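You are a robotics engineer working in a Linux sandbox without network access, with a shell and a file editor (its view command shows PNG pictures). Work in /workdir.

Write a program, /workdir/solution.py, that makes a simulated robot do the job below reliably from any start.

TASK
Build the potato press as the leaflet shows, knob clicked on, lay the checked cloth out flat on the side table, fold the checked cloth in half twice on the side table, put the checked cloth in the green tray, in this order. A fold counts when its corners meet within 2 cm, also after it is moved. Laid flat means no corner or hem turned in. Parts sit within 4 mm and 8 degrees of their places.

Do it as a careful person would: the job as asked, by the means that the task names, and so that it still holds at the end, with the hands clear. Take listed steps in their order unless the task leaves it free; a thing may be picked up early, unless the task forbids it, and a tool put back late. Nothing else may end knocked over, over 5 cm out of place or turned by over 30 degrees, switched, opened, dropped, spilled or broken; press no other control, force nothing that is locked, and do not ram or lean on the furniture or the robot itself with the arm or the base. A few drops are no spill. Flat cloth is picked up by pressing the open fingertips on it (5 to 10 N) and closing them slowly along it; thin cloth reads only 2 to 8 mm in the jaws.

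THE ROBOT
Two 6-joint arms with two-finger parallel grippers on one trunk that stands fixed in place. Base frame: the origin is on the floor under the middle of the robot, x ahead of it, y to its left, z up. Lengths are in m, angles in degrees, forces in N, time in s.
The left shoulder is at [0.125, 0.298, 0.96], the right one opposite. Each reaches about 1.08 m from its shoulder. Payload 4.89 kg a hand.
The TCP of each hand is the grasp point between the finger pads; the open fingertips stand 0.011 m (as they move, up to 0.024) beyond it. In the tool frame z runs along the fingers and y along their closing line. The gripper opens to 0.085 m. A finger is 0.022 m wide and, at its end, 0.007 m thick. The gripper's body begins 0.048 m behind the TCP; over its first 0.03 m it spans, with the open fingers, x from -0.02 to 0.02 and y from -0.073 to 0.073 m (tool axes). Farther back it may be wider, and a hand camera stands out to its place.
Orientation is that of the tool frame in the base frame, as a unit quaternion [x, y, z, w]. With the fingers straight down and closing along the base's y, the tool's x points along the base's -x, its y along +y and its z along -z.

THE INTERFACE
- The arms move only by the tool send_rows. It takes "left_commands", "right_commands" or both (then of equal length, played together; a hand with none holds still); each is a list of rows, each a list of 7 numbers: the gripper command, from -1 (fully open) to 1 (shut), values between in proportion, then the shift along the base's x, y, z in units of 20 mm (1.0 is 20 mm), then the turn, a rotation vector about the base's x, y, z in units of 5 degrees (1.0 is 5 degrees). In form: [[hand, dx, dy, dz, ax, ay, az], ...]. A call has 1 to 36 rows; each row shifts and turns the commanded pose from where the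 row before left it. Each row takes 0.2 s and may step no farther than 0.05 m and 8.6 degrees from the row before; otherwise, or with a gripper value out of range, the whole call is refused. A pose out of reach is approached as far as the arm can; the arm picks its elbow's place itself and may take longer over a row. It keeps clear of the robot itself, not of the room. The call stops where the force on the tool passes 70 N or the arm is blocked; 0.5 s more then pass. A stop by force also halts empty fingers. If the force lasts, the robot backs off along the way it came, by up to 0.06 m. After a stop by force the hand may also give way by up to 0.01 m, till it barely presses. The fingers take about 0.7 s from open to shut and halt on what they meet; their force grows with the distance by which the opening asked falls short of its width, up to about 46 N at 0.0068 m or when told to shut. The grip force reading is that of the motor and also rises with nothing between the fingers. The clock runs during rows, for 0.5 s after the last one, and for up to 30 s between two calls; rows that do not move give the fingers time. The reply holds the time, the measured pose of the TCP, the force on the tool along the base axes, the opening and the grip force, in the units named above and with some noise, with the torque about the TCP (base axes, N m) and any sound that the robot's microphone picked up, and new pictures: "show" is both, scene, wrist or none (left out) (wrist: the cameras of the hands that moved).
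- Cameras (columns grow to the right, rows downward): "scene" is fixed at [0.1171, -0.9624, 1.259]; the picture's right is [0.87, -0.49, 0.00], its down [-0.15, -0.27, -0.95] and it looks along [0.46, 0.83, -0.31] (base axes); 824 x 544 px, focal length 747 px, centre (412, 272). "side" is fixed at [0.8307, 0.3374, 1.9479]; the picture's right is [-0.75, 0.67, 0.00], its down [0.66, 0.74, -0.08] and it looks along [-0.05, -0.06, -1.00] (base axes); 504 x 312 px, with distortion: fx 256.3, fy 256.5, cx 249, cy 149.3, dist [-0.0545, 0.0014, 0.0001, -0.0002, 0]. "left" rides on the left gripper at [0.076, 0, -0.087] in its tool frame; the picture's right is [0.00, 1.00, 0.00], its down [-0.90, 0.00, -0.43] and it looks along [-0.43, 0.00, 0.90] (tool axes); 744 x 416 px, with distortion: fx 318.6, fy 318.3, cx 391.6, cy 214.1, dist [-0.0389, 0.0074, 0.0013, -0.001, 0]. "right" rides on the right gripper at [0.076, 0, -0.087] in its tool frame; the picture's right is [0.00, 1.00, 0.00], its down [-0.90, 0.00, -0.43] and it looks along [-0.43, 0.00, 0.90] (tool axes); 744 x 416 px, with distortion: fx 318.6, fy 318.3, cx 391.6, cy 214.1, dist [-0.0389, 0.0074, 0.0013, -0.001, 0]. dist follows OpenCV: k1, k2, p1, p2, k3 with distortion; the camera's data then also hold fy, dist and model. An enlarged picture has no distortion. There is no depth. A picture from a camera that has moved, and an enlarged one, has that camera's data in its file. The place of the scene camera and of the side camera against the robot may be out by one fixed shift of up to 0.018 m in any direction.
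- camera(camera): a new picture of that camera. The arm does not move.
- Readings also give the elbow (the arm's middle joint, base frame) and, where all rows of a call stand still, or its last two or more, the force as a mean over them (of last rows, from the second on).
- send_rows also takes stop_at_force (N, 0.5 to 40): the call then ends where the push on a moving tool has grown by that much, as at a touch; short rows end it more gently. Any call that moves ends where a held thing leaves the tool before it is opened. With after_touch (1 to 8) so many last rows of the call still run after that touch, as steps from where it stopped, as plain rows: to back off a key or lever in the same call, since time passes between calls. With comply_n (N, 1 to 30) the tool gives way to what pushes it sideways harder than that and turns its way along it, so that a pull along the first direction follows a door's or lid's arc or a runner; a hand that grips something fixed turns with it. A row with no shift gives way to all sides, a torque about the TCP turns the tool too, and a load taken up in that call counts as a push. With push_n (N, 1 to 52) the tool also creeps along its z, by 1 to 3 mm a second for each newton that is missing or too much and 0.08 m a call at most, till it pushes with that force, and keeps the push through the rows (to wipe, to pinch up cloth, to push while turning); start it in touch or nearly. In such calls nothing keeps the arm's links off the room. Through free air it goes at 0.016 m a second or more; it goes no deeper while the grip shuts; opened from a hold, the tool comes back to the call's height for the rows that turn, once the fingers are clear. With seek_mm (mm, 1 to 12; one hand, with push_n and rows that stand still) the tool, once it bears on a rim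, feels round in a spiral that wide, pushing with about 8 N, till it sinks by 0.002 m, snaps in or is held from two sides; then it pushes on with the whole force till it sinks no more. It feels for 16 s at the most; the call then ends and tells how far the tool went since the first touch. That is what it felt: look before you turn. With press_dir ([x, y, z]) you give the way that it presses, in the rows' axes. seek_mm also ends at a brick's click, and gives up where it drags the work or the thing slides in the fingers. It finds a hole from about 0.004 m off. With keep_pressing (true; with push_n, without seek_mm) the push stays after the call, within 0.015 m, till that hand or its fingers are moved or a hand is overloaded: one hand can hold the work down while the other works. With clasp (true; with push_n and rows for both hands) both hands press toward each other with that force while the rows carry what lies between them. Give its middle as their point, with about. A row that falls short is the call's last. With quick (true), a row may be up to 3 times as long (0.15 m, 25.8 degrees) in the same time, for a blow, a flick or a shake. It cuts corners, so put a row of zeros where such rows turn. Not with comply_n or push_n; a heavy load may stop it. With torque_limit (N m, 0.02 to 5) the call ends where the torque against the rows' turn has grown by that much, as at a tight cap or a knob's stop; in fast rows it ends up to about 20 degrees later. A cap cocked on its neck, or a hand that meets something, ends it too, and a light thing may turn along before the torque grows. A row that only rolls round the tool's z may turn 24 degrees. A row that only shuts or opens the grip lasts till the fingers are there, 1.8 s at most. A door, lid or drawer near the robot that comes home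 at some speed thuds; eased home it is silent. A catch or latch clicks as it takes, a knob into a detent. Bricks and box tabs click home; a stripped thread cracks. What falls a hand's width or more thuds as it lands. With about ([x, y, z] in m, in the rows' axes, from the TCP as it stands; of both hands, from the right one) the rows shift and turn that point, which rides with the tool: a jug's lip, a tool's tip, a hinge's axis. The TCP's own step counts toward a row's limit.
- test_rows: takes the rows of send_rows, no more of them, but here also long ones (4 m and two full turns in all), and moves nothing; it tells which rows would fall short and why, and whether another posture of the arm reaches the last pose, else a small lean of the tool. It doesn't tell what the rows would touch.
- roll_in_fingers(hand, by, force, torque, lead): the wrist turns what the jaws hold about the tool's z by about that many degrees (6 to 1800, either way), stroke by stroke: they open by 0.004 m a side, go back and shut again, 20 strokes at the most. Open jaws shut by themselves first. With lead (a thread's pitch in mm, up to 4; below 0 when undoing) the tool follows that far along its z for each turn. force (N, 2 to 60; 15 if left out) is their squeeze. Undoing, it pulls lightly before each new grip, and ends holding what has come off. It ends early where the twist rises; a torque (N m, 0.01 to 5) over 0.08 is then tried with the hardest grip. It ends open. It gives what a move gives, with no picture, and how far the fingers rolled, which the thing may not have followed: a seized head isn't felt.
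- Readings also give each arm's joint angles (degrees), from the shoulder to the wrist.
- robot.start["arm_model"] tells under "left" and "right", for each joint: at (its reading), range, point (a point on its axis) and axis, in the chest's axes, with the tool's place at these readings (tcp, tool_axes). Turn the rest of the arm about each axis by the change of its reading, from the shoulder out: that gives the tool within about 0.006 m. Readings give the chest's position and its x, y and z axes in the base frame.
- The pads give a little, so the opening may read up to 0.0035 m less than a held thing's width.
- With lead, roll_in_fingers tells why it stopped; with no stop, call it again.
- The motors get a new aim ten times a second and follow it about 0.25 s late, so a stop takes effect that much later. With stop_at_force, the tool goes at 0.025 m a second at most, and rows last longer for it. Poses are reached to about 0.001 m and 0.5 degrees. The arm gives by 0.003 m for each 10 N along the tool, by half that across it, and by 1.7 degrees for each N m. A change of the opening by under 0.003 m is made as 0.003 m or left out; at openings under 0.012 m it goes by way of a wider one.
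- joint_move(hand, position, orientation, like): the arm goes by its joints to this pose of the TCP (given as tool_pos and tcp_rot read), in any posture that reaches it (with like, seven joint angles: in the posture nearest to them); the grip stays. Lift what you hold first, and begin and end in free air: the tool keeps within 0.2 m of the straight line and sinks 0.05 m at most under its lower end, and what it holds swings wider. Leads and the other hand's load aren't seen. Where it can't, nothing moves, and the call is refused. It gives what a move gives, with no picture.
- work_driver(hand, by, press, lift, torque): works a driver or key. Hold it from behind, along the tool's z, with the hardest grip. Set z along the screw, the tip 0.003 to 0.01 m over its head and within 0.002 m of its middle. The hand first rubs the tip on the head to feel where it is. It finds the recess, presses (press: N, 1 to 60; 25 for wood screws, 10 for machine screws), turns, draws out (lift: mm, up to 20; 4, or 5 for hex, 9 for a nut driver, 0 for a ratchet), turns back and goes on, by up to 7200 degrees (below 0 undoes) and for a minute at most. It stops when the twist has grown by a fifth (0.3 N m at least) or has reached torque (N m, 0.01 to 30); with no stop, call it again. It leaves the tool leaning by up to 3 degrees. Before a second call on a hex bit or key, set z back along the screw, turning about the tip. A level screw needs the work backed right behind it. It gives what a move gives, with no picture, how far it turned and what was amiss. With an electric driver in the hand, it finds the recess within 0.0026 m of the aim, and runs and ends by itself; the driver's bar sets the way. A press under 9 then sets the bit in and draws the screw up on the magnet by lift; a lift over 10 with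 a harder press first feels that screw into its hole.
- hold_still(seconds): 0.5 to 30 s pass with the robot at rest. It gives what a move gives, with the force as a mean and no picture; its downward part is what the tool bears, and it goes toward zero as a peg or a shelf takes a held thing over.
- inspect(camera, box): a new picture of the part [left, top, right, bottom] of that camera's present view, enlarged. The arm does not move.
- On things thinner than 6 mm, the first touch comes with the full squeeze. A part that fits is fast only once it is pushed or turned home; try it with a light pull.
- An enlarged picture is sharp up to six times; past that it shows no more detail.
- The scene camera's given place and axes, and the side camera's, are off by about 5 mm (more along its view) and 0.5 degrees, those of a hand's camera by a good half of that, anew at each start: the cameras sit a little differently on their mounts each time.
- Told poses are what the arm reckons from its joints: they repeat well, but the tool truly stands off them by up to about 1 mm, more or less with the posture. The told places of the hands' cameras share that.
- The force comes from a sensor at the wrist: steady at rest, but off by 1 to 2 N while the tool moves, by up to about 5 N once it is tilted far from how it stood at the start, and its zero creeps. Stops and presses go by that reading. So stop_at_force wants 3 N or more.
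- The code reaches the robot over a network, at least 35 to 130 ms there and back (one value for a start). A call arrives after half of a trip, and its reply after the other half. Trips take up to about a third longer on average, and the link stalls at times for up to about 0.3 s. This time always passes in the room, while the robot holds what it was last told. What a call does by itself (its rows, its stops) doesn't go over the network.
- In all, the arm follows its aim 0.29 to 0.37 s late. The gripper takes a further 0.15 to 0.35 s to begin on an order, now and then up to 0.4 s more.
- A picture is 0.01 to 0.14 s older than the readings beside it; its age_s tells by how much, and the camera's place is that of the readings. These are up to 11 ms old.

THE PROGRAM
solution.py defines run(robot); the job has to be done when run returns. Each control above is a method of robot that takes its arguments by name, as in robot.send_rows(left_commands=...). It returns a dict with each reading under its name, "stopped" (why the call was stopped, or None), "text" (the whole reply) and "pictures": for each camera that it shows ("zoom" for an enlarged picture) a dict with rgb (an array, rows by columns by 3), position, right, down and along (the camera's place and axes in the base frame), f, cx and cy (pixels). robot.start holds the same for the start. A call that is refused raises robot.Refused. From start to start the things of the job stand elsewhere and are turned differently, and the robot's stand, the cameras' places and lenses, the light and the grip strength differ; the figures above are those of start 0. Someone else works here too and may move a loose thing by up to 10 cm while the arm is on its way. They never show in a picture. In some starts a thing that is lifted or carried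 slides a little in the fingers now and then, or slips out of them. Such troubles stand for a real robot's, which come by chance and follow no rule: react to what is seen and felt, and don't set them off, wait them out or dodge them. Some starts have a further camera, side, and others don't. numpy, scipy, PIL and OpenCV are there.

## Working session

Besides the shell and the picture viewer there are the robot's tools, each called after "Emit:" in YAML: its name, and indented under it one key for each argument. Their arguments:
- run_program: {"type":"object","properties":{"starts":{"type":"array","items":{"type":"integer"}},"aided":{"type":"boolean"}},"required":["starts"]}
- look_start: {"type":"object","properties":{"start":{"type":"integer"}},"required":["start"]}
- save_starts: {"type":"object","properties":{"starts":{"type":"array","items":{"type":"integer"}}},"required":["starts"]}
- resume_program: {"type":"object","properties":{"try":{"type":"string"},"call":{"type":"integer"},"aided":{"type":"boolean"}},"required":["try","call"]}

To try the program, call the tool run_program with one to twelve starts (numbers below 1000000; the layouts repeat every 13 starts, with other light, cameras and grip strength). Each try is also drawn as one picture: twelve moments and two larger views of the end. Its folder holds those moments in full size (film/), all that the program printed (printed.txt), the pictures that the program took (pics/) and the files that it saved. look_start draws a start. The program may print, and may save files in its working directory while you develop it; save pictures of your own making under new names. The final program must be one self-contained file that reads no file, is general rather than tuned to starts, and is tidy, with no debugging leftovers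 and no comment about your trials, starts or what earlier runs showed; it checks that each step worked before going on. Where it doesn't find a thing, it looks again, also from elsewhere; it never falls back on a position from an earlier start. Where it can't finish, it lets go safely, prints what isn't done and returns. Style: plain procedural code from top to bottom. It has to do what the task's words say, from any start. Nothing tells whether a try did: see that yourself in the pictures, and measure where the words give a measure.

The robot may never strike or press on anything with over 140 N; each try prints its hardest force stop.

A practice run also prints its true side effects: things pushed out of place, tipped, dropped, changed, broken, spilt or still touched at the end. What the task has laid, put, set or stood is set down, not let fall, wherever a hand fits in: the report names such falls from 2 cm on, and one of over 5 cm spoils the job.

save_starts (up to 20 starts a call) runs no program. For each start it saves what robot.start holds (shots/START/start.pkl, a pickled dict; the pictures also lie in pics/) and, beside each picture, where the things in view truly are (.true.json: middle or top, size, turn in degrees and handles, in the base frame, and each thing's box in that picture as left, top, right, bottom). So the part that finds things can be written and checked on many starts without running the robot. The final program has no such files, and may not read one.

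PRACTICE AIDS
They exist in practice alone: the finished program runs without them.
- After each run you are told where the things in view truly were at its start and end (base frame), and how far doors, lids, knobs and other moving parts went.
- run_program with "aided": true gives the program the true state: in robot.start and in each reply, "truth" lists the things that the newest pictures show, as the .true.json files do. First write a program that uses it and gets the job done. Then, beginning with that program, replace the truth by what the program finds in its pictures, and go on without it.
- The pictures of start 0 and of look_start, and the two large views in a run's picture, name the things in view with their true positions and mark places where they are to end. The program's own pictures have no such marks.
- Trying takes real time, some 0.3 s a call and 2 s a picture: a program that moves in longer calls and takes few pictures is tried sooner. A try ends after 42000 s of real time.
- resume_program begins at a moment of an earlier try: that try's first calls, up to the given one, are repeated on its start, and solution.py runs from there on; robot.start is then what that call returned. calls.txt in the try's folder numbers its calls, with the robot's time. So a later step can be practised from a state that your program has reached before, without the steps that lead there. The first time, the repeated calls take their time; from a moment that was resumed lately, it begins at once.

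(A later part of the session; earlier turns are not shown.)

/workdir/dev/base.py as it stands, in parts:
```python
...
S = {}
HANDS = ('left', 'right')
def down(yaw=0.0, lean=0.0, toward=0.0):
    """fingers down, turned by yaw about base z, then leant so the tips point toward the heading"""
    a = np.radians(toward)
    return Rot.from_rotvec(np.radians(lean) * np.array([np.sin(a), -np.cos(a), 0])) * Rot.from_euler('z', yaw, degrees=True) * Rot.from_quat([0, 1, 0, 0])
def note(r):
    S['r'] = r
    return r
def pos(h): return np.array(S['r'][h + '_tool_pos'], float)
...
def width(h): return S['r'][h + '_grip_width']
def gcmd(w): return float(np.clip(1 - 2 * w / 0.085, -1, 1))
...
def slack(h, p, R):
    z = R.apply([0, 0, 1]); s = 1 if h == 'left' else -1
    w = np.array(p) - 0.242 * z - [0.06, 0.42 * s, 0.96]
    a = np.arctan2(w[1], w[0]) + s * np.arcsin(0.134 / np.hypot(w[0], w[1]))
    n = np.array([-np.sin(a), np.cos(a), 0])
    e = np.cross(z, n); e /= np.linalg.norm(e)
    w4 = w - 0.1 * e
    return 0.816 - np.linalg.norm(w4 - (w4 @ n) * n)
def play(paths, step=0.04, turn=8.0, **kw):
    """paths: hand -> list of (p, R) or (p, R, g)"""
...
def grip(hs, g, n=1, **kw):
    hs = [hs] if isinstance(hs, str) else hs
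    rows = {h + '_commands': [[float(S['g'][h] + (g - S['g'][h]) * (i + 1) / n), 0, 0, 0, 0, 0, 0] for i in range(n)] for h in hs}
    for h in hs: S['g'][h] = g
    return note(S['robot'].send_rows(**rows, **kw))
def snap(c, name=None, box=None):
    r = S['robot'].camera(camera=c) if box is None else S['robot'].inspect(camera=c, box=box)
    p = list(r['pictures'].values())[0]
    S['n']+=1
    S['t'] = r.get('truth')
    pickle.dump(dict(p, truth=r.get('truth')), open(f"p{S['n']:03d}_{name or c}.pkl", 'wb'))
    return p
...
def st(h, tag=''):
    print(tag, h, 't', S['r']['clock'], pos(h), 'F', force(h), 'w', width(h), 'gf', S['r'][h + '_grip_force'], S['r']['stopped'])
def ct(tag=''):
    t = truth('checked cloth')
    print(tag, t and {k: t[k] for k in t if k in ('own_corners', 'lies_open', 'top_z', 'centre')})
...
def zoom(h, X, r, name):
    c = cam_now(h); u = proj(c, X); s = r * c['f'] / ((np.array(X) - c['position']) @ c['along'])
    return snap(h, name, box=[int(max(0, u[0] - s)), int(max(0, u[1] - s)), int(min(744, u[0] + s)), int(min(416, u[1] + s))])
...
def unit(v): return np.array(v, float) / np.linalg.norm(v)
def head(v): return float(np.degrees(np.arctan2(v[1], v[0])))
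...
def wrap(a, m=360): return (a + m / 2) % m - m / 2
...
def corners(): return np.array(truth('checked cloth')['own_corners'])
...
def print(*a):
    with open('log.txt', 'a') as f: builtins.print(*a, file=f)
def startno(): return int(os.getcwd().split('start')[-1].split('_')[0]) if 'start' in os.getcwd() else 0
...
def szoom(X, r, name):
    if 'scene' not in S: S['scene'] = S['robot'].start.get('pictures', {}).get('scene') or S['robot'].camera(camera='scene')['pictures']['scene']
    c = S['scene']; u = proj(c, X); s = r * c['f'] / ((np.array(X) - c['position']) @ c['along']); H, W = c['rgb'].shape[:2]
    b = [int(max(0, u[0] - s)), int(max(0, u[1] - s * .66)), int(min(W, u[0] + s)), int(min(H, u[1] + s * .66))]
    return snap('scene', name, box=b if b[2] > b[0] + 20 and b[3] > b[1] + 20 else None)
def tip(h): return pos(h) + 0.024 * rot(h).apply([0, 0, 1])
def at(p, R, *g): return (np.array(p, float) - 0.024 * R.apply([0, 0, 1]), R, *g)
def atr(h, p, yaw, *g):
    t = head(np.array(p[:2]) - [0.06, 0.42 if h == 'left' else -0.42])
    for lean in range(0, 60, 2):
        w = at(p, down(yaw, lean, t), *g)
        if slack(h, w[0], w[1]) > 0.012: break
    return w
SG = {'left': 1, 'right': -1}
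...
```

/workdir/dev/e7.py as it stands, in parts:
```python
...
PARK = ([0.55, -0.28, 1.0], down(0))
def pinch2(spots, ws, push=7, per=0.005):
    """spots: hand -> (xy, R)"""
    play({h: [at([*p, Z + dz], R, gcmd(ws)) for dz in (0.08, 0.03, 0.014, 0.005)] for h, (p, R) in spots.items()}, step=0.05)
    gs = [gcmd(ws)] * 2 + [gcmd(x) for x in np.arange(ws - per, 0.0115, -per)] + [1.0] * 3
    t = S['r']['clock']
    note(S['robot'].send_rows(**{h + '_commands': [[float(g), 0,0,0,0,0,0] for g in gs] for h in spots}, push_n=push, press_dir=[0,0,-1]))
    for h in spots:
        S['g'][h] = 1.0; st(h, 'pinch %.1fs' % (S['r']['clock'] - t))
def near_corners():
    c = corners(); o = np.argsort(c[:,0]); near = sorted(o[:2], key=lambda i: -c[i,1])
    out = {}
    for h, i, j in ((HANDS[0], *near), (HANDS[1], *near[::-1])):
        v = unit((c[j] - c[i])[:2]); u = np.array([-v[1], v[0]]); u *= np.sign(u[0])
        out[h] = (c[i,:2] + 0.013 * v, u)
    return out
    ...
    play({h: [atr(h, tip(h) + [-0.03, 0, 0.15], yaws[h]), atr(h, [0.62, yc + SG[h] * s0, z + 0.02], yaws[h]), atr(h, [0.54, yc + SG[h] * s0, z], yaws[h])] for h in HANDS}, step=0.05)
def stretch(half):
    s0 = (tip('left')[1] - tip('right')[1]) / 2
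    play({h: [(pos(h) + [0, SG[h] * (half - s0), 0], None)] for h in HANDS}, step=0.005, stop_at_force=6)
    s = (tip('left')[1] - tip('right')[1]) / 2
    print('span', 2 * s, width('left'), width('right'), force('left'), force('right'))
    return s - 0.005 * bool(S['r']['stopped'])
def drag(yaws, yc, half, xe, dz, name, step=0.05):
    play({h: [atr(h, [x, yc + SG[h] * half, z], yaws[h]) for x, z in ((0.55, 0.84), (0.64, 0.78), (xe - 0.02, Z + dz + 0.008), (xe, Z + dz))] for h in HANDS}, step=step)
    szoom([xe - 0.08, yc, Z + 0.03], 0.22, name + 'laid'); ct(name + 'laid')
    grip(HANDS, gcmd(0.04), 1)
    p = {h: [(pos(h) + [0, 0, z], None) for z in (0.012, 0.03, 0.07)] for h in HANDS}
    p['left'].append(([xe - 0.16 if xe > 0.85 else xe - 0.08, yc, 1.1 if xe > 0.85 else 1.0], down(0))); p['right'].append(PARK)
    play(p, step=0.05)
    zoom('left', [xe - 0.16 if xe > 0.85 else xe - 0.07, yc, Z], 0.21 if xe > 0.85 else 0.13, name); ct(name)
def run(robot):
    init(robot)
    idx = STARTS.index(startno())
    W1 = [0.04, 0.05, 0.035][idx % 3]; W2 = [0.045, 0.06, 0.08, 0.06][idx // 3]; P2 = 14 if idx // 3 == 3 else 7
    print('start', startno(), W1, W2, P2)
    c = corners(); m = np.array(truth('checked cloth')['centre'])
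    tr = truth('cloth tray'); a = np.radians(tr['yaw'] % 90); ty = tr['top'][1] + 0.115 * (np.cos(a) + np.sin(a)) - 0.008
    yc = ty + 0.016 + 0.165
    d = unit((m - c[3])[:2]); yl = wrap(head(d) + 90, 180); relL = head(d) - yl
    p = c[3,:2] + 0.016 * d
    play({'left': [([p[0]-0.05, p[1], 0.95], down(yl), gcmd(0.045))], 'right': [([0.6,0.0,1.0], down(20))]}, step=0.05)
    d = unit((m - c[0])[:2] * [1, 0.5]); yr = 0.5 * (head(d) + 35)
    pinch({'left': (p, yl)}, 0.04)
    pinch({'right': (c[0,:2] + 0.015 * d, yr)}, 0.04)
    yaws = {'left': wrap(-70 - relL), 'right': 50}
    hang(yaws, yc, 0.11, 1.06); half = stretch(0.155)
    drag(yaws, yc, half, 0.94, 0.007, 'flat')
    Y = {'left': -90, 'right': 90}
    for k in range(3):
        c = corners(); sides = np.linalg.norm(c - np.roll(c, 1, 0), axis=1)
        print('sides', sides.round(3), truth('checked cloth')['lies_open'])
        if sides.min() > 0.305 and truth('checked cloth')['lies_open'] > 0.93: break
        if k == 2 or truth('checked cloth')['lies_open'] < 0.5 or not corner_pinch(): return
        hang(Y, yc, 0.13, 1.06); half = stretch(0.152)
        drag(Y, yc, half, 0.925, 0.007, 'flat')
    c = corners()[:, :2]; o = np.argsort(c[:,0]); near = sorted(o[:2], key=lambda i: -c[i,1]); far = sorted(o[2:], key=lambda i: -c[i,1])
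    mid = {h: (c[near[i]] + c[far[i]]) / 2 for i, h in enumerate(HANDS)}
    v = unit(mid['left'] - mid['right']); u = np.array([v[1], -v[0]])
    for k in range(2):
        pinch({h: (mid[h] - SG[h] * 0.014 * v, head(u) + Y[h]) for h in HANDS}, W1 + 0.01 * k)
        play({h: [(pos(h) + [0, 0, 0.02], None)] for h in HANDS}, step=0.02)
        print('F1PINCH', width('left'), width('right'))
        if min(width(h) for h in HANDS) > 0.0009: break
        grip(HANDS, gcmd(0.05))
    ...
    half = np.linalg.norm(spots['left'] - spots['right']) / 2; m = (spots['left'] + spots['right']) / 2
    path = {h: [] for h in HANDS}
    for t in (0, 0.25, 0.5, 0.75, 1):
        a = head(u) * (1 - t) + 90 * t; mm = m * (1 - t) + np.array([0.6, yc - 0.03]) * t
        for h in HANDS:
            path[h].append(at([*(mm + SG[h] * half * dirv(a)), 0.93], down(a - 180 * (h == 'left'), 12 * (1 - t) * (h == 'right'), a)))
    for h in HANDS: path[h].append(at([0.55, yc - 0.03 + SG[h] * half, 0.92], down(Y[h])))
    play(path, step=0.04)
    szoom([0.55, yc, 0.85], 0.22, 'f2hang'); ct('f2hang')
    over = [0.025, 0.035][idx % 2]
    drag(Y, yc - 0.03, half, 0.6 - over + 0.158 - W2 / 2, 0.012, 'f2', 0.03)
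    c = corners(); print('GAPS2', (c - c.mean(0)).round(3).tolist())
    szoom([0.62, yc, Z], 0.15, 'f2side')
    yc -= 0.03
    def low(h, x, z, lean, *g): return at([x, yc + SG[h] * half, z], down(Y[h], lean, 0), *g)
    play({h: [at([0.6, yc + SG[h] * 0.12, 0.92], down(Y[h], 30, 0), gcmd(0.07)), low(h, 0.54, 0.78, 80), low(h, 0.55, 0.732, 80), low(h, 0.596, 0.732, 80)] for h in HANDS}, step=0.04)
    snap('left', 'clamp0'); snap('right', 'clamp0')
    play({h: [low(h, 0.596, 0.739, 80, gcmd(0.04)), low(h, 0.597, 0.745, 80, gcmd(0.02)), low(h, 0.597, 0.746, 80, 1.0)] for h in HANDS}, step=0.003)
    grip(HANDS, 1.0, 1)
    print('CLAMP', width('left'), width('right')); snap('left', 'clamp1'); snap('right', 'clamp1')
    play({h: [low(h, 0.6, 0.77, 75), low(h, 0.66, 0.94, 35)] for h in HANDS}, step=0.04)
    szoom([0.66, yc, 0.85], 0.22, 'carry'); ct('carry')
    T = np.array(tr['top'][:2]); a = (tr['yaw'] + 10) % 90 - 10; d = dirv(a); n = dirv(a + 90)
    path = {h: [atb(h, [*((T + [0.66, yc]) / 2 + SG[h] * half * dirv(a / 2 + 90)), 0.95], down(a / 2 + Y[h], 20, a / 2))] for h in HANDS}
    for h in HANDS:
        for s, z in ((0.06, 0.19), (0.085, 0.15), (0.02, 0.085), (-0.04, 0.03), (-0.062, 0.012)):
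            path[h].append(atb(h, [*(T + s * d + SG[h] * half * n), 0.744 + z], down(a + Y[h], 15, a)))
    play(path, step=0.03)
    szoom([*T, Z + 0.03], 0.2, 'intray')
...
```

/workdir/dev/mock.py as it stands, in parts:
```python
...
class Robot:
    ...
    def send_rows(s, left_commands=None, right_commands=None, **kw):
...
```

```bash
cd /workdir && grep -H -E "gripped|lifted| near |down, rise" runs/009_*/log.txt | python3 -c "
import sys,re,numpy as np
for l in sys.stdin:
    s=l.split('/')[1]; l=l.split(':',1)[1]; k=l.split()[0]
    p=np.array(re.search(r' t [\d.]+ \[([^]]*)\]',l).group(1).split(),float)
    m=re.search(r\"'\"+k+r\"', \[([^]]*)\], (\d+)\",l)
    if not m: continue
    c=np.array(m.group(1).split(','),float); w=re.search(r' w ([\d.]+)',l).group(1)
    tag=l.split()[1]
    if tag=='gripped': print('\n',s[9:],k,w,end=' ')
    print(((c-p)*1000).round(0).astype(int).tolist(),m.group(2),end=' | ')
"
```

```text
 0 sieve 0.0809 [0, 1, -30] 0 | [0, 0, -31] 0 | [0, 1, -31] 0 | [0, 1, -30] 0 | 
 0 plunger 0.0177 [1, 0, -35] 0 | [1, 0, -34] 0 | [0, 0, -35] 0 | [0, 0, -35] 0 | 
 0 lid 0.0351 [0, 1, -24] 0 | [0, 0, -24] 0 | [0, 0, -25] 0 | [0, 0, -24] 0 | 
 0 knob 0.0397 [0, 1, -17] 0 | [0, 1, -17] 0 | [0, 1, -17] 0 | [0, 1, -17] 0 | 
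 10 sieve 0.0804 [0, 0, -31] 0 | [1, 0, -31] 0 | [0, -1, -31] 0 | [0, -1, -31] 0 | 
 10 plunger 0.0176 [0, 0, -36] 0 | [-1, 0, -35] 1 | [0, 0, -35] 0 | [0, 0, -36] 0 | 
 10 lid 0.0353 [0, 1, -24] 0 | [0, 0, -24] 0 | [-1, 1, -23] 0 | [0, 0, -24] 0 | 
 10 knob 0.0395 [0, 0, -17] 0 | [-1, 0, -17] 0 | [0, 0, -17] 0 | [0, -1, -17] 0 | 
 11 sieve 0.0809 [0, 0, -31] 0 | [-1, 0, -31] 0 | [0, 1, -31] 0 | [0, 0, -31] 0 | 
 11 plunger 0.0177 [0, 0, -35] 0 | [-42, -38, -155] 0 | [-46, 401, -174] 0 | 
 12 sieve 0.0809 [0, 0, -31] 0 | [0, 0, -30] 0 | [0, 0, -30] 0 | [0, 0, -30] 0 | 
 12 plunger 0.018 [0, 0, -34] 0 | [0, 1, -35] 0 | [0, 1, -35] 0 | [-1, 1, -34] 0 | 
 12 lid 0.0341 [0, 0, -24] 0 | [0, 0, -24] 0 | [0, -1, -29] 0 | [-1, 0, -29] 0 | 
 12 knob 0.0397 [-1, 0, -17] 1 | [0, 0, -17] 1 | [0, 1, -16] 0 | [0, 0, -16] 1 | 
 2 sieve 0.08 [0, 1, -31] 0 | [0, 0, -30] 0 | [-1, 0, -31] 0 | [0, 1, -31] 0 | 
 2 plunger 0.0175 [0, 0, -35] 0 | [0, -1, -34] 0 | [0, -1, -35] 0 | [0, 0, -35] 0 | 
 2 lid 0.0339 [1, 0, -25] 0 | [1, 0, -24] 0 | [0, 0, -25] 1 | [0, 0, -25] 1 | 
 2 knob 0.0398 [0, 0, -17] 0 | [0, -1, -17] 0 | [0, 0, -17] 0 | [0, 0, -17] 0 | 
 21 sieve 0.0802 [0, 0, -31] 0 | [1, 0, -31] 0 | [1, 0, -32] 0 | [1, -1, -31] 0 | 
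 21 plunger 0.0175 [0, 0, -36] 0 | [0, 0, -35] 0 | [0, -1, -35] 1 | [0, 0, -36] 0 | 
 21 lid 0.035 [0, 0, -25] 0 | [-1, 0, -25] 0 | [0, 0, -26] 0 | [1, 0, -25] 0 | 
 21 knob 0.0395 [0, 0, -17] 0 | [0, -1, -16] 0 | [0, 0, -17] 0 | [0, 0, -17] 0 | 
 4 sieve 0.0809 [0, 0, -31] 0 | [-29, -32, -114] 0 | [-27, -29, -125] 0 | [101, 198, -50] 0 | 
 4 plunger 0.0179 [0, 0, -34] 0 | [-29, -19, -155] 0 | [-31, 239, -175] 0 | 
 5 sieve 0.0808 [0, 0, -32] 0 | [1, -1, -31] 0 | [0, -1, -31] 0 | [0, -1, -31] 0 | 
 5 plunger 0.018 [-1, 0, -35] 0 | [0, 0, -35] 0 | [-1, 0, -35] 1 | [0, 0, -35] 0 | 
 5 lid 0.0344 [0, 0, -25] 0 | [-1, 0, -25] 0 | [0, 1, -26] 1 | [0, 1, -25] 0 | 
 5 knob 0.0396 [0, 0, -17] 1 | [0, 0, -17] 1 | [0, 0, -18] 1 | [0, 0, -17] 1 | 
 6 sieve 0.0804 [0, 1, -32] 0 | [0, 0, -32] 0 | [0, 0, -31] 0 | [1, 1, -32] 0 | 
 6 plunger 0.018 [1, 0, -35] 0 | [0, 0, -34] 0 | [0, -1, -35] 0 | [0, -1, -35] 0 | 
 6 lid 0.0352 [0, 1, -24] 0 | [-1, 1, -24] 0 | [0, 1, -24] 0 | [0, 1, -24] 0 | 
 6 knob 0.0396 [1, 0, -17] 0 | [1, 0, -17] 0 | [0, 0, -17] 0 | [0, 0, -16] 0 | 
 7 sieve 0.0799 [0, 0, -31] 0 | [0, 0, -32] 0 | [0, 0, -31] 0 | [-1, 1, -31] 0 | 
 7 plunger 0.0175 [-1, 1, -35] 0 | [-1, 1, -34] 0 | [-1, 1, -34] 1 | [0, 1, -35] 0 | 
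 7 lid 0.0343 [0, 1, -24] 0 | [0, 0, -25] 0 | [0, 0, -24] 0 | [0, 1, -24] 0 | 
 7 knob 0.0397 [0, -1, -17] 0 | [0, 0, -17] 0 | [0, 0, -18] 0 | [-1, 0, -17] 0 | 
 9 sieve 0.0809 [0, 0, -31] 0 | [0, 1, -31] 0 | [1, 0, -31] 0 | [0, 1, -32] 0 | 
 9 plunger 0.0179 [0, 0, -34] 0 | [0, 0, -33] 0 | [0, 0, -34] 0 | [0, 0, -34] 0 | 
 9 lid 0.0339 [0, 0, -25] 0 | [0, 0, -24] 0 | [0, 0, -25] 0 | [0, 0, -25] 0 | 
 9 knob 0.0395 [1, 1, -17] 1 | [-1, 0, -17] 1 | [0, 0, -17] 1 | [0, 1, -17] 1 | 
```

```bash
cd /workdir
python3 - <<'EOF'
s=open('/workdir/dev/e7.py').read()
a=s.index("def pinch2"); b=s.index("def near_corners")
s=s[:a]+'''def atp(h, p, yaw, *g):
    t = head(np.array(p[:2]) - [0.06, 0.42 * SG[h]]); t = yaw if abs(wrap(yaw - t)) < 90 else yaw + 180
    for lean in range(0, 50, 2):
        w = at(p, down(yaw, lean, t), *g)
        if slack(h, w[0], w[1]) > 0.012: break
    return w
def pinch2(spots, ws, push=7, per=0.005):
    """spots: hand -> (xy, yaw)"""
    play({h: [atp(h, [*p, Z + dz], R, gcmd(ws)) for dz in (0.08, 0.03, 0.014, 0.005)] for h, (p, R) in spots.items()}, step=0.05)
    gs = [gcmd(ws)] * 2 + [gcmd(x) for x in np.arange(ws - per, 0.0115, -per)] + [1.0] * 3
    t = S['r']['clock']
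    note(S['robot'].send_rows(**{h + '_commands': [[float(g), 0,0,0,0,0,0] for g in gs] for h in spots}, push_n=push, press_dir=[0,0,-1]))
    for h in spots:
        S['g'][h] = 1.0; st(h, 'pinch %.1fs' % (S['r']['clock'] - t))
'''+s[b:]
s=s.replace("def stretch(half):","def stretch(half, f=6):").replace("stop_at_force=6","stop_at_force=f").replace("return s - 0.005 * bool(S['r']['stopped'])","return s - (0.005 if f == 6 else 0.001) * bool(S['r']['stopped'])")
s=s.replace("def drag(yaws, yc, half, xe, dz, name, step=0.05):","def drag(yaws, yc, half, xe, dz, name, step=0.05, comb=0):")
s=s.replace("""    grip(HANDS, gcmd(0.04), 1)
    p = {h: [(pos(h) + [0, 0, z], None) for z in (0.012, 0.03, 0.07)] for h in HANDS}
""","""    grip(HANDS, gcmd(0.025 if comb else 0.04), 1)
    p = {h: [(pos(h) + [0, 0, z], None) for z in (0.012, 0.03, 0.07)] for h in HANDS}
    if comb: p = {h: [atr(h, tip(h) + [x, 0, z], yaws[h]) for x, z in ((0.015, 0.002), (0.035, 0.005), (0.04, 0.02), (0.02, 0.07))] for h in HANDS}
""")
s=s.replace("W1 = [0.04, 0.05, 0.035][idx % 3]; W2 = [0.045, 0.06, 0.08, 0.06][idx // 3]; P2 = 14 if idx // 3 == 3 else 7","W1 = [0.05, 0.06][idx % 2]; W2 = [0.05, 0.065, 0.08, 0.065][idx // 3]; P2 = 14 if idx // 3 == 3 else 7; taut = idx % 3 != 0; comb = idx % 3 != 1")
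s=s.replace("print('start', startno(), W1, W2, P2)","print('start', startno(), W1, W2, P2, 'taut', taut, 'comb', comb)")
s=s.replace("sides.min() > 0.305 and","sides.min() > 0.3 and")
s=s.replace("""half = stretch(0.152)
        drag(Y, yc, half, 0.925, 0.007, 'flat')""","""half = stretch(0.165, 4) if taut else stretch(0.152)
        drag(Y, yc, half, 0.92, 0.007, 'flat', comb=comb)""")
a=s.index("    c = corners()[:, :2]; o = np.argsort(c[:,0]); near"); b=s.index("    szoom([0.55, yc, 0.85], 0.22, 'f2hang')")
s=s[:a]+'''    Y1 = {'left': -180, 'right': 0}
    for k in range(2):
        c = corners()[:, :2]; o = np.argsort(c[:,0]); near = sorted(o[:2], key=lambda i: -c[i,1]); far = sorted(o[2:], key=lambda i: -c[i,1])
        mid = {'left': c[far].mean(0), 'right': c[near].mean(0)}; u = unit(mid['left'] - mid['right'])
        Y1 = {'left': 0, 'right': 0}
        pinch2({h: (mid[h] - SG[h] * 0.014 * u, head(u) + Y1[h]) for h in HANDS}, W1)
        play({h: [(pos(h) + [0, 0, 0.02], None)] for h in HANDS}, step=0.02)
        print('F1PINCH', width('left'), width('right'))
        if min(width(h) for h in HANDS) > 0.0009: break
        grip(HANDS, gcmd(0.05)); play({h: [(pos(h) + [0, 0, 0.05], None)] for h in HANDS}); snap('left', 'miss')
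    else: return
    half = np.linalg.norm(tip('left') - tip('right')) / 2; ye = ty + 0.055
    way = [(yc, 0.86), (yc + 0.02, 0.92), (ye + 0.2, 0.915), (ye + 0.17, 0.875), (ye + 0.05, 0.765), (ye, 0.748)]
    play({h: [atr(h, [0.785 + SG[h] * half, y, z], Y1[h]) for y, z in way] for h in HANDS}, step=0.03)
    szoom([0.78, yc, Z + 0.03], 0.22, 'f1laid'); ct('f1laid')
    grip(HANDS, gcmd(0.04), 1)
    p = {h: [(pos(h) + [0, 0, z], None) for z in (0.012, 0.03, 0.07)] for h in HANDS}
    p['right'].append(([0.55, -0.15, 0.95], down(45))); p['left'].append(([0.85, yc, 0.95], down(-45)))
    p['right'].append(([0.55, -0.2, 0.95], down(90))); p['left'].append(([0.785, ye + 0.06, 1.0], down(-90)))
    play(p, step=0.05)
    zoom('left', [0.785, ye + 0.06, Z], 0.13, 'f1'); ct('f1')
    c1 = corners(); print('GAPS1', (c1[[near[0], far[0]]] - c1[[near[1], far[1]]]).round(3).tolist())
    c = corners()[:, :2]
    u = unit(c[far].mean(0) - c[near].mean(0)); v = np.array([-u[1], u[0]]); m = c.mean(0)
    gap = abs(((c[[near[0], far[0]]] - c[[near[1], far[1]]]) @ v).mean())
    spots = {'left': m - (0.014 + gap / 2) * v, 'right': m - (0.162 - 0.017) * v}
    pinch2({h: (spots[h], head(u) + Y[h]) for h in HANDS}, W2, P2)
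    play({h: [(pos(h) + [0, 0, 0.03], None)] for h in HANDS}, step=0.015)
    print('F2PINCH', width('left'), width('right')); snap('right', 'f2p'); snap('left', 'f2p')
    half = np.linalg.norm(spots['left'] - spots['right']) / 2; yc = ty + 0.15
    play({h: [atr(h, [*tip(h)[:2], 0.92], Y[h]), atr(h, [0.55, yc - 0.03 + SG[h] * half, 0.92], Y[h])] for h in HANDS}, step=0.04)
'''+s[b:]
s=s.replace("0.6 - over + 0.158 - W2 / 2","0.6 - over + 0.165 - W2 / 2").replace(", 80)",", 72)").replace(", 80, gcmd",", 72, gcmd").replace(", 80, 1.0",", 72, 1.0").replace("0.77, 75)","0.77, 68)")
s=s.replace("low(h, 0.55, 0.732, 72), low(h, 0.596, 0.732, 72)","low(h, 0.555, 0.725, 72), low(h, 0.596, 0.725, 72)").replace("low(h, 0.596, 0.739, 72","low(h, 0.596, 0.736, 72")
open('/workdir/dev/e9.py','w').write(s)
EOF
cat dev/base.py dev/e9.py > solution.py; for s in 0 1 3 8; do python3 dev/mock.py $s flat | tail -5; done;  python3 dev/mock.py 3 | tail -3; sed -n '/def low/,$p' dev/e9.py | head -12
```

```text
calls 30 clock 74.80000000000001
calls 30 clock 75.0
calls 30 clock 75.40000000000002
calls 30 clock 76.00000000000001
calls 10 clock 25.8
    def low(h, x, z, lean, *g): return at([x, yc + SG[h] * half, z], down(Y[h], lean, 0), *g)
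    play({h: [at([0.6, yc + SG[h] * 0.12, 0.92], down(Y[h], 30, 0), gcmd(0.07)), low(h, 0.54, 0.78, 72), low(h, 0.555, 0.725, 72), low(h, 0.596, 0.725, 72)] for h in HANDS}, step=0.04)
    snap('left', 'clamp0'); snap('right', 'clamp0')
    play({h: [low(h, 0.596, 0.736, 72, gcmd(0.04)), low(h, 0.597, 0.745, 72, gcmd(0.02)), low(h, 0.597, 0.746, 72, 1.0)] for h in HANDS}, step=0.003)
    grip(HANDS, 1.0, 1)
    print('CLAMP', width('left'), width('right')); snap('left', 'clamp1'); snap('right', 'clamp1')
    play({h: [low(h, 0.6, 0.77, 68), low(h, 0.66, 0.94, 35)] for h in HANDS}, step=0.04)
    szoom([0.66, yc, 0.85], 0.22, 'carry'); ct('carry')
    T = np.array(tr['top'][:2]); a = (tr['yaw'] + 10) % 90 - 10; d = dirv(a); n = dirv(a + 90)
    path = {h: [atb(h, [*((T + [0.66, yc]) / 2 + SG[h] * half * dirv(a / 2 + 90)), 0.95], down(a / 2 + Y[h], 20, a / 2))] for h in HANDS}
    for h in HANDS:
        for s, z in ((0.06, 0.19), (0.085, 0.15), (0.02, 0.085), (-0.04, 0.03), (-0.062, 0.012)):
```

Emit:
run_program:
  starts: [0,1,3,8,13,14,16,21,26,27,29,34]
  aided: true

```text
start 0: the program ran to its end; ended at 138 s after 57 calls; force stops 0; side effects: none; picture: runs/010_start0/film.png
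truly, at the start (base frame, m): press beaker middle [0.871, 0.436, 0.777], turned 27.0 degrees; press sieve middle [0.883, 0.665, 0.775], turned -50.0 degrees; press plunger middle [0.741, 0.639, 0.789], turned 76.0 degrees; guide lid middle [0.746, 0.454, 0.751], turned -90.0 degrees; press knob middle [0.671, 0.362, 0.755], turned -75.0 degrees; checked cloth middle [0.858, 0.165, 0.759], its own corners [[0.773, 0.204, 0.749], [0.833, 0.106, 0.741], [0.955, 0.112, 0.741], [0.897, 0.312, 0.741]], 28% lying open; side table top [0.895, 0.2, 0.74], turned -90.0 degrees; cloth tray top [0.909, -0.182, 0.744], turned -58.0 degrees
truly, at the end (base frame, m): press beaker middle [0.871, 0.436, 0.777], turned 27.0 degrees; press sieve middle [0.883, 0.665, 0.775], turned -50.0 degrees; press plunger middle [0.741, 0.639, 0.789], turned 76.0 degrees; guide lid middle [0.746, 0.454, 0.751], turned -90.0 degrees; press knob middle [0.661, 0.365, 0.758], turned -88.0 degrees; checked cloth middle [0.895, -0.181, 0.747], its own corners [[0.785, -0.159, 0.751], [0.785, -0.157, 0.751], [0.793, -0.15, 0.745], [0.786, -0.16, 0.754]], 27% lying open; side table top [0.895, 0.2, 0.74], turned -90.0 degrees; cloth tray top [0.909, -0.182, 0.744], turned -58.0 degrees; green tray middle [0.909, -0.182, 0.752], turned -58.0 degrees

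start 1: the program ran to its end; ended at 156 s after 67 calls; force stops 0; side effects: none; picture: runs/010_start1/film.png
truly, at the start (base frame, m): press beaker middle [0.867, 0.509, 0.777], turned 35.0 degrees; press sieve middle [0.884, 0.685, 0.775], turned -173.0 degrees; press plunger middle [0.764, 0.662, 0.789], turned 48.0 degrees; guide lid middle [0.738, 0.516, 0.751], turned -85.0 degrees; press knob middle [0.851, 0.386, 0.755], turned 57.0 degrees; checked cloth middle [0.905, 0.208, 0.76], its own corners [[0.807, 0.223, 0.75], [0.872, 0.165, 0.741], [0.994, 0.139, 0.741], [0.984, 0.364, 0.747]], 32% lying open; cloth tray top [0.868, -0.178, 0.744], turned -65.0 degrees; green tray middle [0.868, -0.178, 0.752], turned -65.0 degrees
truly, at the end (base frame, m): press beaker middle [0.867, 0.509, 0.777], turned 35.0 degrees; press sieve middle [0.884, 0.685, 0.775], turned -173.0 degrees; press plunger middle [0.764, 0.662, 0.789], turned 48.0 degrees; guide lid middle [0.738, 0.516, 0.751], turned -85.0 degrees; press knob middle [0.851, 0.386, 0.755], turned 57.0 degrees; checked cloth middle [0.842, -0.204, 0.756], its own corners [[0.807, -0.254, 0.745], [0.798, -0.212, 0.749], [0.734, -0.15, 0.745], [0.854, -0.2, 0.748]], 26% lying open; side table top [0.895, 0.2, 0.74], turned -90.0 degrees; cloth tray top [0.868, -0.178, 0.744], turned -65.0 degrees; green tray middle [0.868, -0.178, 0.752], turned -65.0 degrees

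start 3: the program ran to its end; ended at 145 s after 57 calls; force stops 0; side effects: none; picture: runs/010_start3/film.png
truly, at the start (base frame, m): press beaker middle [0.817, 0.53, 0.777], turned 169.0 degrees; press sieve middle [0.876, 0.699, 0.775], turned 37.0 degrees; press plunger middle [0.726, 0.694, 0.789], turned 96.0 degrees; guide lid middle [0.646, 0.539, 0.751], turned -51.0 degrees; press knob middle [0.812, 0.414, 0.755], turned -63.0 degrees; checked cloth middle [0.887, 0.206, 0.762], its own corners [[0.796, 0.22, 0.749], [0.854, 0.148, 0.741], [0.96, 0.128, 0.741], [0.965, 0.355, 0.762]], 29% lying open; cloth tray top [0.848, -0.153, 0.744], turned -117.0 degrees; green tray middle [0.848, -0.153, 0.752], turned -117.0 degrees
truly, at the end (base frame, m): press beaker middle [0.817, 0.53, 0.777], turned 169.0 degrees; press sieve middle [0.876, 0.699, 0.775], turned 37.0 degrees; press plunger middle [0.726, 0.694, 0.789], turned 96.0 degrees; guide lid middle [0.646, 0.539, 0.751], turned -51.0 degrees; press knob middle [0.812, 0.414, 0.755], turned -63.0 degrees; checked cloth middle [0.826, -0.154, 0.748], its own corners [[0.718, -0.182, 0.752], [0.739, -0.181, 0.749], [0.715, -0.185, 0.748], [0.727, -0.176, 0.752]], 27% lying open; side table top [0.895, 0.2, 0.74], turned -90.0 degrees; cloth tray top [0.848, -0.153, 0.744], turned -117.0 degrees; green tray middle [0.848, -0.153, 0.752], turned -117.0 degrees

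start 8: the program ran to its end; ended at 112 s after 47 calls; force stops 0; side effects: none; picture: runs/010_start8/film.png
truly, at the start (base frame, m): press beaker middle [0.9, 0.45, 0.777], turned -45.0 degrees; press sieve middle [0.899, 0.63, 0.775], turned -164.0 degrees; press plunger middle [0.696, 0.642, 0.789], turned 173.0 degrees; guide lid middle [0.69, 0.422, 0.751], turned 70.0 degrees; press knob middle [0.789, 0.468, 0.755], turned 10.0 degrees; checked cloth middle [0.862, 0.168, 0.761], its own corners [[0.777, 0.213, 0.752], [0.827, 0.123, 0.741], [0.923, 0.07, 0.741], [0.964, 0.298, 0.741]], 30% lying open; side table top [0.895, 0.2, 0.74], turned -90.0 degrees; cloth tray top [0.858, -0.165, 0.744], turned -116.0 degrees; door lever middle [0.489, 0.972, 1.021], turned to -0.0 degrees (shut 0.0, open 40.0)
truly, at the end (base frame, m): press beaker middle [0.9, 0.45, 0.777], turned -45.0 degrees; press sieve middle [0.899, 0.63, 0.775], turned -164.0 degrees; press plunger middle [0.696, 0.642, 0.789], turned 173.0 degrees; guide lid middle [0.69, 0.422, 0.751], turned 70.0 degrees; press knob middle [0.789, 0.468, 0.755], turned 10.0 degrees; checked cloth middle [0.839, -0.182, 0.751], its own corners [[0.734, -0.223, 0.745], [0.754, -0.236, 0.746], [0.742, -0.23, 0.746], [0.73, -0.196, 0.745]], 27% lying open; side table top [0.895, 0.2, 0.74], turned -90.0 degrees; cloth tray top [0.858, -0.165, 0.744], turned -116.0 degrees; green tray middle [0.858, -0.165, 0.752], turned -116.0 degrees
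truly, parts that move: door lever turns from 0 (shut) to 40 (open) degrees: -0 at the start, -0 to -0 on the way, -0 at the end

start 13: the program ran to its end; ended at 166 s after 67 calls; force stops 0; side effects: none; picture: runs/010_start13/film.png
truly, at the start (base frame, m): press beaker middle [0.871, 0.436, 0.777], turned 27.0 degrees; press sieve middle [0.883, 0.665, 0.775], turned -50.0 degrees; press plunger middle [0.741, 0.639, 0.789], turned 76.0 degrees; guide lid middle [0.746, 0.454, 0.751], turned -90.0 degrees; press knob middle [0.671, 0.362, 0.755], turned -75.0 degrees; checked cloth middle [0.858, 0.165, 0.759], its own corners [[0.773, 0.204, 0.749], [0.833, 0.106, 0.741], [0.955, 0.112, 0.741], [0.897, 0.312, 0.741]], 28% lying open; cloth tray top [0.909, -0.182, 0.744], turned -58.0 degrees
truly, at the end (base frame, m): press beaker middle [0.871, 0.436, 0.777], turned 27.0 degrees; press sieve middle [0.883, 0.665, 0.775], turned -50.0 degrees; press plunger middle [0.741, 0.639, 0.789], turned 76.0 degrees; guide lid middle [0.746, 0.454, 0.751], turned -90.0 degrees; press knob middle [0.659, 0.361, 0.758], turned -90.0 degrees; checked cloth middle [0.889, -0.213, 0.754], its own corners [[0.822, -0.251, 0.747], [0.812, -0.24, 0.775], [0.796, -0.159, 0.757], [0.782, -0.17, 0.745]], 28% lying open; side table top [0.895, 0.2, 0.74], turned -90.0 degrees; cloth tray top [0.909, -0.182, 0.744], turned -58.0 degrees; green tray middle [0.909, -0.182, 0.752], turned -58.0 degrees

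start 14: the program ran to its end; ended at 151 s after 57 calls; force stops 0; side effects: none; picture: runs/010_start14/film.png
truly, at the start (base frame, m): press beaker middle [0.868, 0.509, 0.777], turned 35.0 degrees; press sieve middle [0.884, 0.684, 0.775], turned -173.0 degrees; press plunger middle [0.764, 0.662, 0.789], turned 48.0 degrees; guide lid middle [0.738, 0.516, 0.751], turned -85.0 degrees; press knob middle [0.851, 0.386, 0.755], turned 57.0 degrees; checked cloth middle [0.905, 0.207, 0.76], its own corners [[0.807, 0.223, 0.75], [0.872, 0.164, 0.741], [0.994, 0.139, 0.741], [0.984, 0.364, 0.747]], 32% lying open; side table top [0.895, 0.2, 0.74], turned -90.0 degrees; cloth tray top [0.868, -0.178, 0.744], turned -65.0 degrees; door lever middle [0.489, 0.972, 1.021], turned to -0.0 degrees (shut 0.0, open 40.0)
truly, at the end (base frame, m): press beaker middle [0.868, 0.509, 0.777], turned 35.0 degrees; press sieve middle [0.884, 0.684, 0.775], turned -173.0 degrees; press plunger middle [0.764, 0.662, 0.789], turned 48.0 degrees; guide lid middle [0.738, 0.516, 0.751], turned -85.0 degrees; press knob middle [0.851, 0.386, 0.755], turned 57.0 degrees; checked cloth middle [0.833, -0.202, 0.756], its own corners [[0.766, -0.221, 0.745], [0.784, -0.182, 0.745], [0.799, -0.116, 0.745], [0.767, -0.151, 0.76]], 22% lying open; side table top [0.895, 0.2, 0.74], turned -90.0 degrees; cloth tray top [0.868, -0.178, 0.744], turned -65.0 degrees; green tray middle [0.868, -0.178, 0.752], turned -65.0 degrees
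truly, parts that move: door lever turns from 0 (shut) to 40 (open) degrees: -0 at the start, -0 to -0 on the way, -0 at the end

start 16: the program ran to its end; ended at 139 s after 57 calls; force stops 0; side effects: none; picture: runs/010_start16/film.png
truly, at the start (base frame, m): press beaker middle [0.817, 0.53, 0.777], turned 169.0 degrees; press sieve middle [0.876, 0.699, 0.775], turned 37.0 degrees; press plunger middle [0.726, 0.694, 0.789], turned 96.0 degrees; guide lid middle [0.646, 0.539, 0.751], turned -51.0 degrees; press knob middle [0.812, 0.414, 0.755], turned -63.0 degrees; checked cloth middle [0.887, 0.206, 0.762], its own corners [[0.796, 0.22, 0.749], [0.854, 0.148, 0.741], [0.96, 0.128, 0.741], [0.965, 0.355, 0.762]], 29% lying open; side table top [0.895, 0.2, 0.74], turned -90.0 degrees; cloth tray top [0.848, -0.153, 0.744], turned -117.0 degrees; door lever middle [0.489, 0.972, 1.021], turned to -0.0 degrees (shut 0.0, open 40.0)
truly, at the end (base frame, m): press beaker middle [0.817, 0.53, 0.777], turned 169.0 degrees; press sieve middle [0.876, 0.699, 0.775], turned 37.0 degrees; press plunger middle [0.726, 0.694, 0.789], turned 96.0 degrees; guide lid middle [0.646, 0.539, 0.751], turned -51.0 degrees; press knob middle [0.812, 0.414, 0.755], turned -63.0 degrees; checked cloth middle [0.84, -0.097, 0.756], its own corners [[0.801, -0.065, 0.789], [0.809, -0.063, 0.772], [0.731, -0.048, 0.755], [0.807, -0.052, 0.787]], 24% lying open; side table top [0.895, 0.2, 0.74], turned -90.0 degrees; cloth tray top [0.848, -0.153, 0.744], turned -117.0 degrees; green tray middle [0.848, -0.153, 0.752], turned -117.0 degrees
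truly, parts that move: door lever turns from 0 (shut) to 40 (open) degrees: -0 at the start, -0 to -0 on the way, -0 at the end

start 21: the program ran to its end; ended at 126 s after 47 calls; force stops 0; side effects: none; picture: runs/010_start21/film.png
truly, at the start (base frame, m): press beaker middle [0.9, 0.45, 0.777], turned -45.0 degrees; press sieve middle [0.899, 0.63, 0.775], turned -164.0 degrees; press plunger middle [0.696, 0.642, 0.789], turned 173.0 degrees; guide lid middle [0.69, 0.422, 0.751], turned 70.0 degrees; press knob middle [0.789, 0.468, 0.755], turned 10.0 degrees; checked cloth middle [0.862, 0.168, 0.761], its own corners [[0.777, 0.213, 0.752], [0.827, 0.123, 0.741], [0.923, 0.07, 0.741], [0.964, 0.298, 0.741]], 30% lying open; side table top [0.895, 0.2, 0.74], turned -90.0 degrees; cloth tray top [0.858, -0.165, 0.744], turned -116.0 degrees; green tray middle [0.858, -0.165, 0.752], turned -116.0 degrees
truly, at the end (base frame, m): press beaker middle [0.9, 0.45, 0.777], turned -45.0 degrees; press sieve middle [0.899, 0.63, 0.775], turned -164.0 degrees; press plunger middle [0.696, 0.642, 0.789], turned 173.0 degrees; guide lid middle [0.69, 0.422, 0.751], turned 70.0 degrees; press knob middle [0.789, 0.468, 0.755], turned 10.0 degrees; checked cloth middle [0.833, -0.186, 0.754], its own corners [[0.737, -0.21, 0.745], [0.745, -0.215, 0.77], [0.739, -0.213, 0.77], [0.756, -0.194, 0.745]], 24% lying open; side table top [0.895, 0.2, 0.74], turned -90.0 degrees; cloth tray top [0.858, -0.165, 0.744], turned -116.0 degrees; green tray middle [0.858, -0.165, 0.752], turned -116.0 degrees

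start 26: the program ran to its end; ended at 171 s after 63 calls; force stops 0; side effects: none; picture: runs/010_start26/film.png
truly, at the start (base frame, m): press beaker middle [0.871, 0.436, 0.777], turned 27.0 degrees; press sieve middle [0.883, 0.665, 0.775], turned -50.0 degrees; press plunger middle [0.741, 0.639, 0.789], turned 76.0 degrees; guide lid middle [0.746, 0.454, 0.751], turned -90.0 degrees; press knob middle [0.671, 0.362, 0.755], turned -75.0 degrees; checked cloth middle [0.858, 0.165, 0.759], its own corners [[0.773, 0.204, 0.749], [0.833, 0.106, 0.741], [0.955, 0.112, 0.741], [0.897, 0.312, 0.741]], 28% lying open; side table top [0.895, 0.2, 0.74], turned -90.0 degrees; cloth tray top [0.909, -0.182, 0.744], turned -58.0 degrees
truly, at the end (base frame, m): press beaker middle [0.871, 0.436, 0.777], turned 27.0 degrees; press sieve middle [0.883, 0.665, 0.775], turned -50.0 degrees; press plunger middle [0.741, 0.639, 0.789], turned 76.0 degrees; guide lid middle [0.746, 0.454, 0.751], turned -90.0 degrees; press knob middle [0.655, 0.368, 0.755], turned -74.0 degrees; checked cloth middle [0.894, -0.193, 0.748], its own corners [[0.786, -0.18, 0.764], [0.784, -0.18, 0.753], [0.792, -0.161, 0.745], [0.792, -0.164, 0.752]], 27% lying open; side table top [0.895, 0.2, 0.74], turned -90.0 degrees; cloth tray top [0.909, -0.182, 0.744], turned -58.0 degrees; green tray middle [0.909, -0.182, 0.752], turned -58.0 degrees

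start 27: the program ran to its end; ended at 148 s after 57 calls; force stops 0; side effects: none; picture: runs/010_start27/film.png
truly, at the start (base frame, m): press beaker middle [0.868, 0.509, 0.777], turned 35.0 degrees; press sieve middle [0.884, 0.684, 0.775], turned -173.0 degrees; press plunger middle [0.764, 0.662, 0.789], turned 48.0 degrees; guide lid middle [0.738, 0.516, 0.751], turned -85.0 degrees; press knob middle [0.851, 0.386, 0.755], turned 57.0 degrees; checked cloth middle [0.905, 0.207, 0.76], its own corners [[0.807, 0.223, 0.75], [0.872, 0.164, 0.741], [0.994, 0.139, 0.741], [0.984, 0.364, 0.747]], 32% lying open; side table top [0.895, 0.2, 0.74], turned -90.0 degrees; cloth tray top [0.868, -0.178, 0.744], turned -65.0 degrees
truly, at the end (base frame, m): press beaker middle [0.868, 0.509, 0.777], turned 35.0 degrees; press sieve middle [0.884, 0.684, 0.775], turned -173.0 degrees; press plunger middle [0.764, 0.662, 0.789], turned 48.0 degrees; guide lid middle [0.738, 0.516, 0.751], turned -85.0 degrees; press knob middle [0.851, 0.386, 0.755], turned 57.0 degrees; checked cloth middle [0.848, -0.209, 0.755], its own corners [[0.785, -0.262, 0.767], [0.836, -0.223, 0.745], [0.837, -0.2, 0.746], [0.746, -0.142, 0.745]], 27% lying open; side table top [0.895, 0.2, 0.74], turned -90.0 degrees; cloth tray top [0.868, -0.178, 0.744], turned -65.0 degrees; green tray middle [0.868, -0.178, 0.752], turned -65.0 degrees

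start 29: the program ran to its end; ended at 143 s after 57 calls; force stops 0; side effects: none; picture: runs/010_start29/film.png
truly, at the start (base frame, m): press beaker middle [0.817, 0.53, 0.777], turned 169.0 degrees; press sieve middle [0.876, 0.699, 0.775], turned 37.0 degrees; press plunger middle [0.726, 0.694, 0.789], turned 96.0 degrees; guide lid middle [0.646, 0.539, 0.751], turned -51.0 degrees; press knob middle [0.812, 0.414, 0.755], turned -63.0 degrees; checked cloth middle [0.887, 0.206, 0.762], its own corners [[0.796, 0.22, 0.749], [0.854, 0.148, 0.741], [0.96, 0.128, 0.741], [0.965, 0.355, 0.762]], 29% lying open; side table top [0.895, 0.2, 0.74], turned -90.0 degrees; cloth tray top [0.848, -0.153, 0.744], turned -117.0 degrees; door lever middle [0.489, 0.972, 1.021], turned to -0.0 degrees (shut 0.0, open 40.0); green tray middle [0.848, -0.153, 0.752], turned -117.0 degrees
truly, at the end (base frame, m): press beaker middle [0.817, 0.53, 0.777], turned 169.0 degrees; press sieve middle [0.876, 0.699, 0.775], turned 37.0 degrees; press plunger middle [0.726, 0.694, 0.789], turned 96.0 degrees; guide lid middle [0.646, 0.539, 0.751], turned -51.0 degrees; press knob middle [0.812, 0.414, 0.755], turned -63.0 degrees; checked cloth middle [0.858, -0.172, 0.75], its own corners [[0.798, -0.268, 0.773], [0.811, -0.247, 0.76], [0.74, -0.204, 0.745], [0.752, -0.182, 0.754]], 30% lying open; side table top [0.895, 0.2, 0.74], turned -90.0 degrees; cloth tray top [0.848, -0.153, 0.744], turned -117.0 degrees; green tray middle [0.848, -0.153, 0.752], turned -117.0 degrees
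truly, parts that move: door lever turns from 0 (shut) to 40 (open) degrees: -0 at the start, -0 to -0 on the way, -0 at the end

start 34: the program ran to its end; ended at 130 s after 57 calls; force stops 0; side effects: none; picture: runs/010_start34/film.png
truly, at the start (base frame, m): press beaker middle [0.9, 0.45, 0.777], turned -45.0 degrees; press sieve middle [0.899, 0.63, 0.775], turned -164.0 degrees; press plunger middle [0.696, 0.642, 0.789], turned 173.0 degrees; guide lid middle [0.69, 0.422, 0.751], turned 70.0 degrees; press knob middle [0.789, 0.468, 0.755], turned 10.0 degrees; checked cloth middle [0.862, 0.168, 0.761], its own corners [[0.777, 0.213, 0.752], [0.827, 0.123, 0.741], [0.923, 0.07, 0.741], [0.964, 0.298, 0.741]], 30% lying open; side table top [0.895, 0.2, 0.74], turned -90.0 degrees; cloth tray top [0.858, -0.165, 0.744], turned -116.0 degrees; door lever middle [0.489, 0.972, 1.021], turned to -0.0 degrees (shut 0.0, open 40.0)
truly, at the end (base frame, m): press beaker middle [0.9, 0.45, 0.777], turned -45.0 degrees; press sieve middle [0.899, 0.63, 0.775], turned -164.0 degrees; press plunger middle [0.696, 0.642, 0.789], turned 173.0 degrees; guide lid middle [0.69, 0.423, 0.751], turned 69.0 degrees; press knob middle [0.789, 0.468, 0.755], turned 10.0 degrees; checked cloth middle [0.835, -0.182, 0.75], its own corners [[0.739, -0.231, 0.768], [0.735, -0.211, 0.758], [0.738, -0.172, 0.745], [0.736, -0.214, 0.758]], 27% lying open; side table top [0.895, 0.2, 0.74], turned -90.0 degrees; cloth tray top [0.858, -0.165, 0.744], turned -116.0 degrees; green tray middle [0.858, -0.165, 0.752], turned -116.0 degrees
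truly, parts that move: door lever turns from 0 (shut) to 40 (open) degrees: -0 at the start, -0 to -0 on the way, -0 at the end
```

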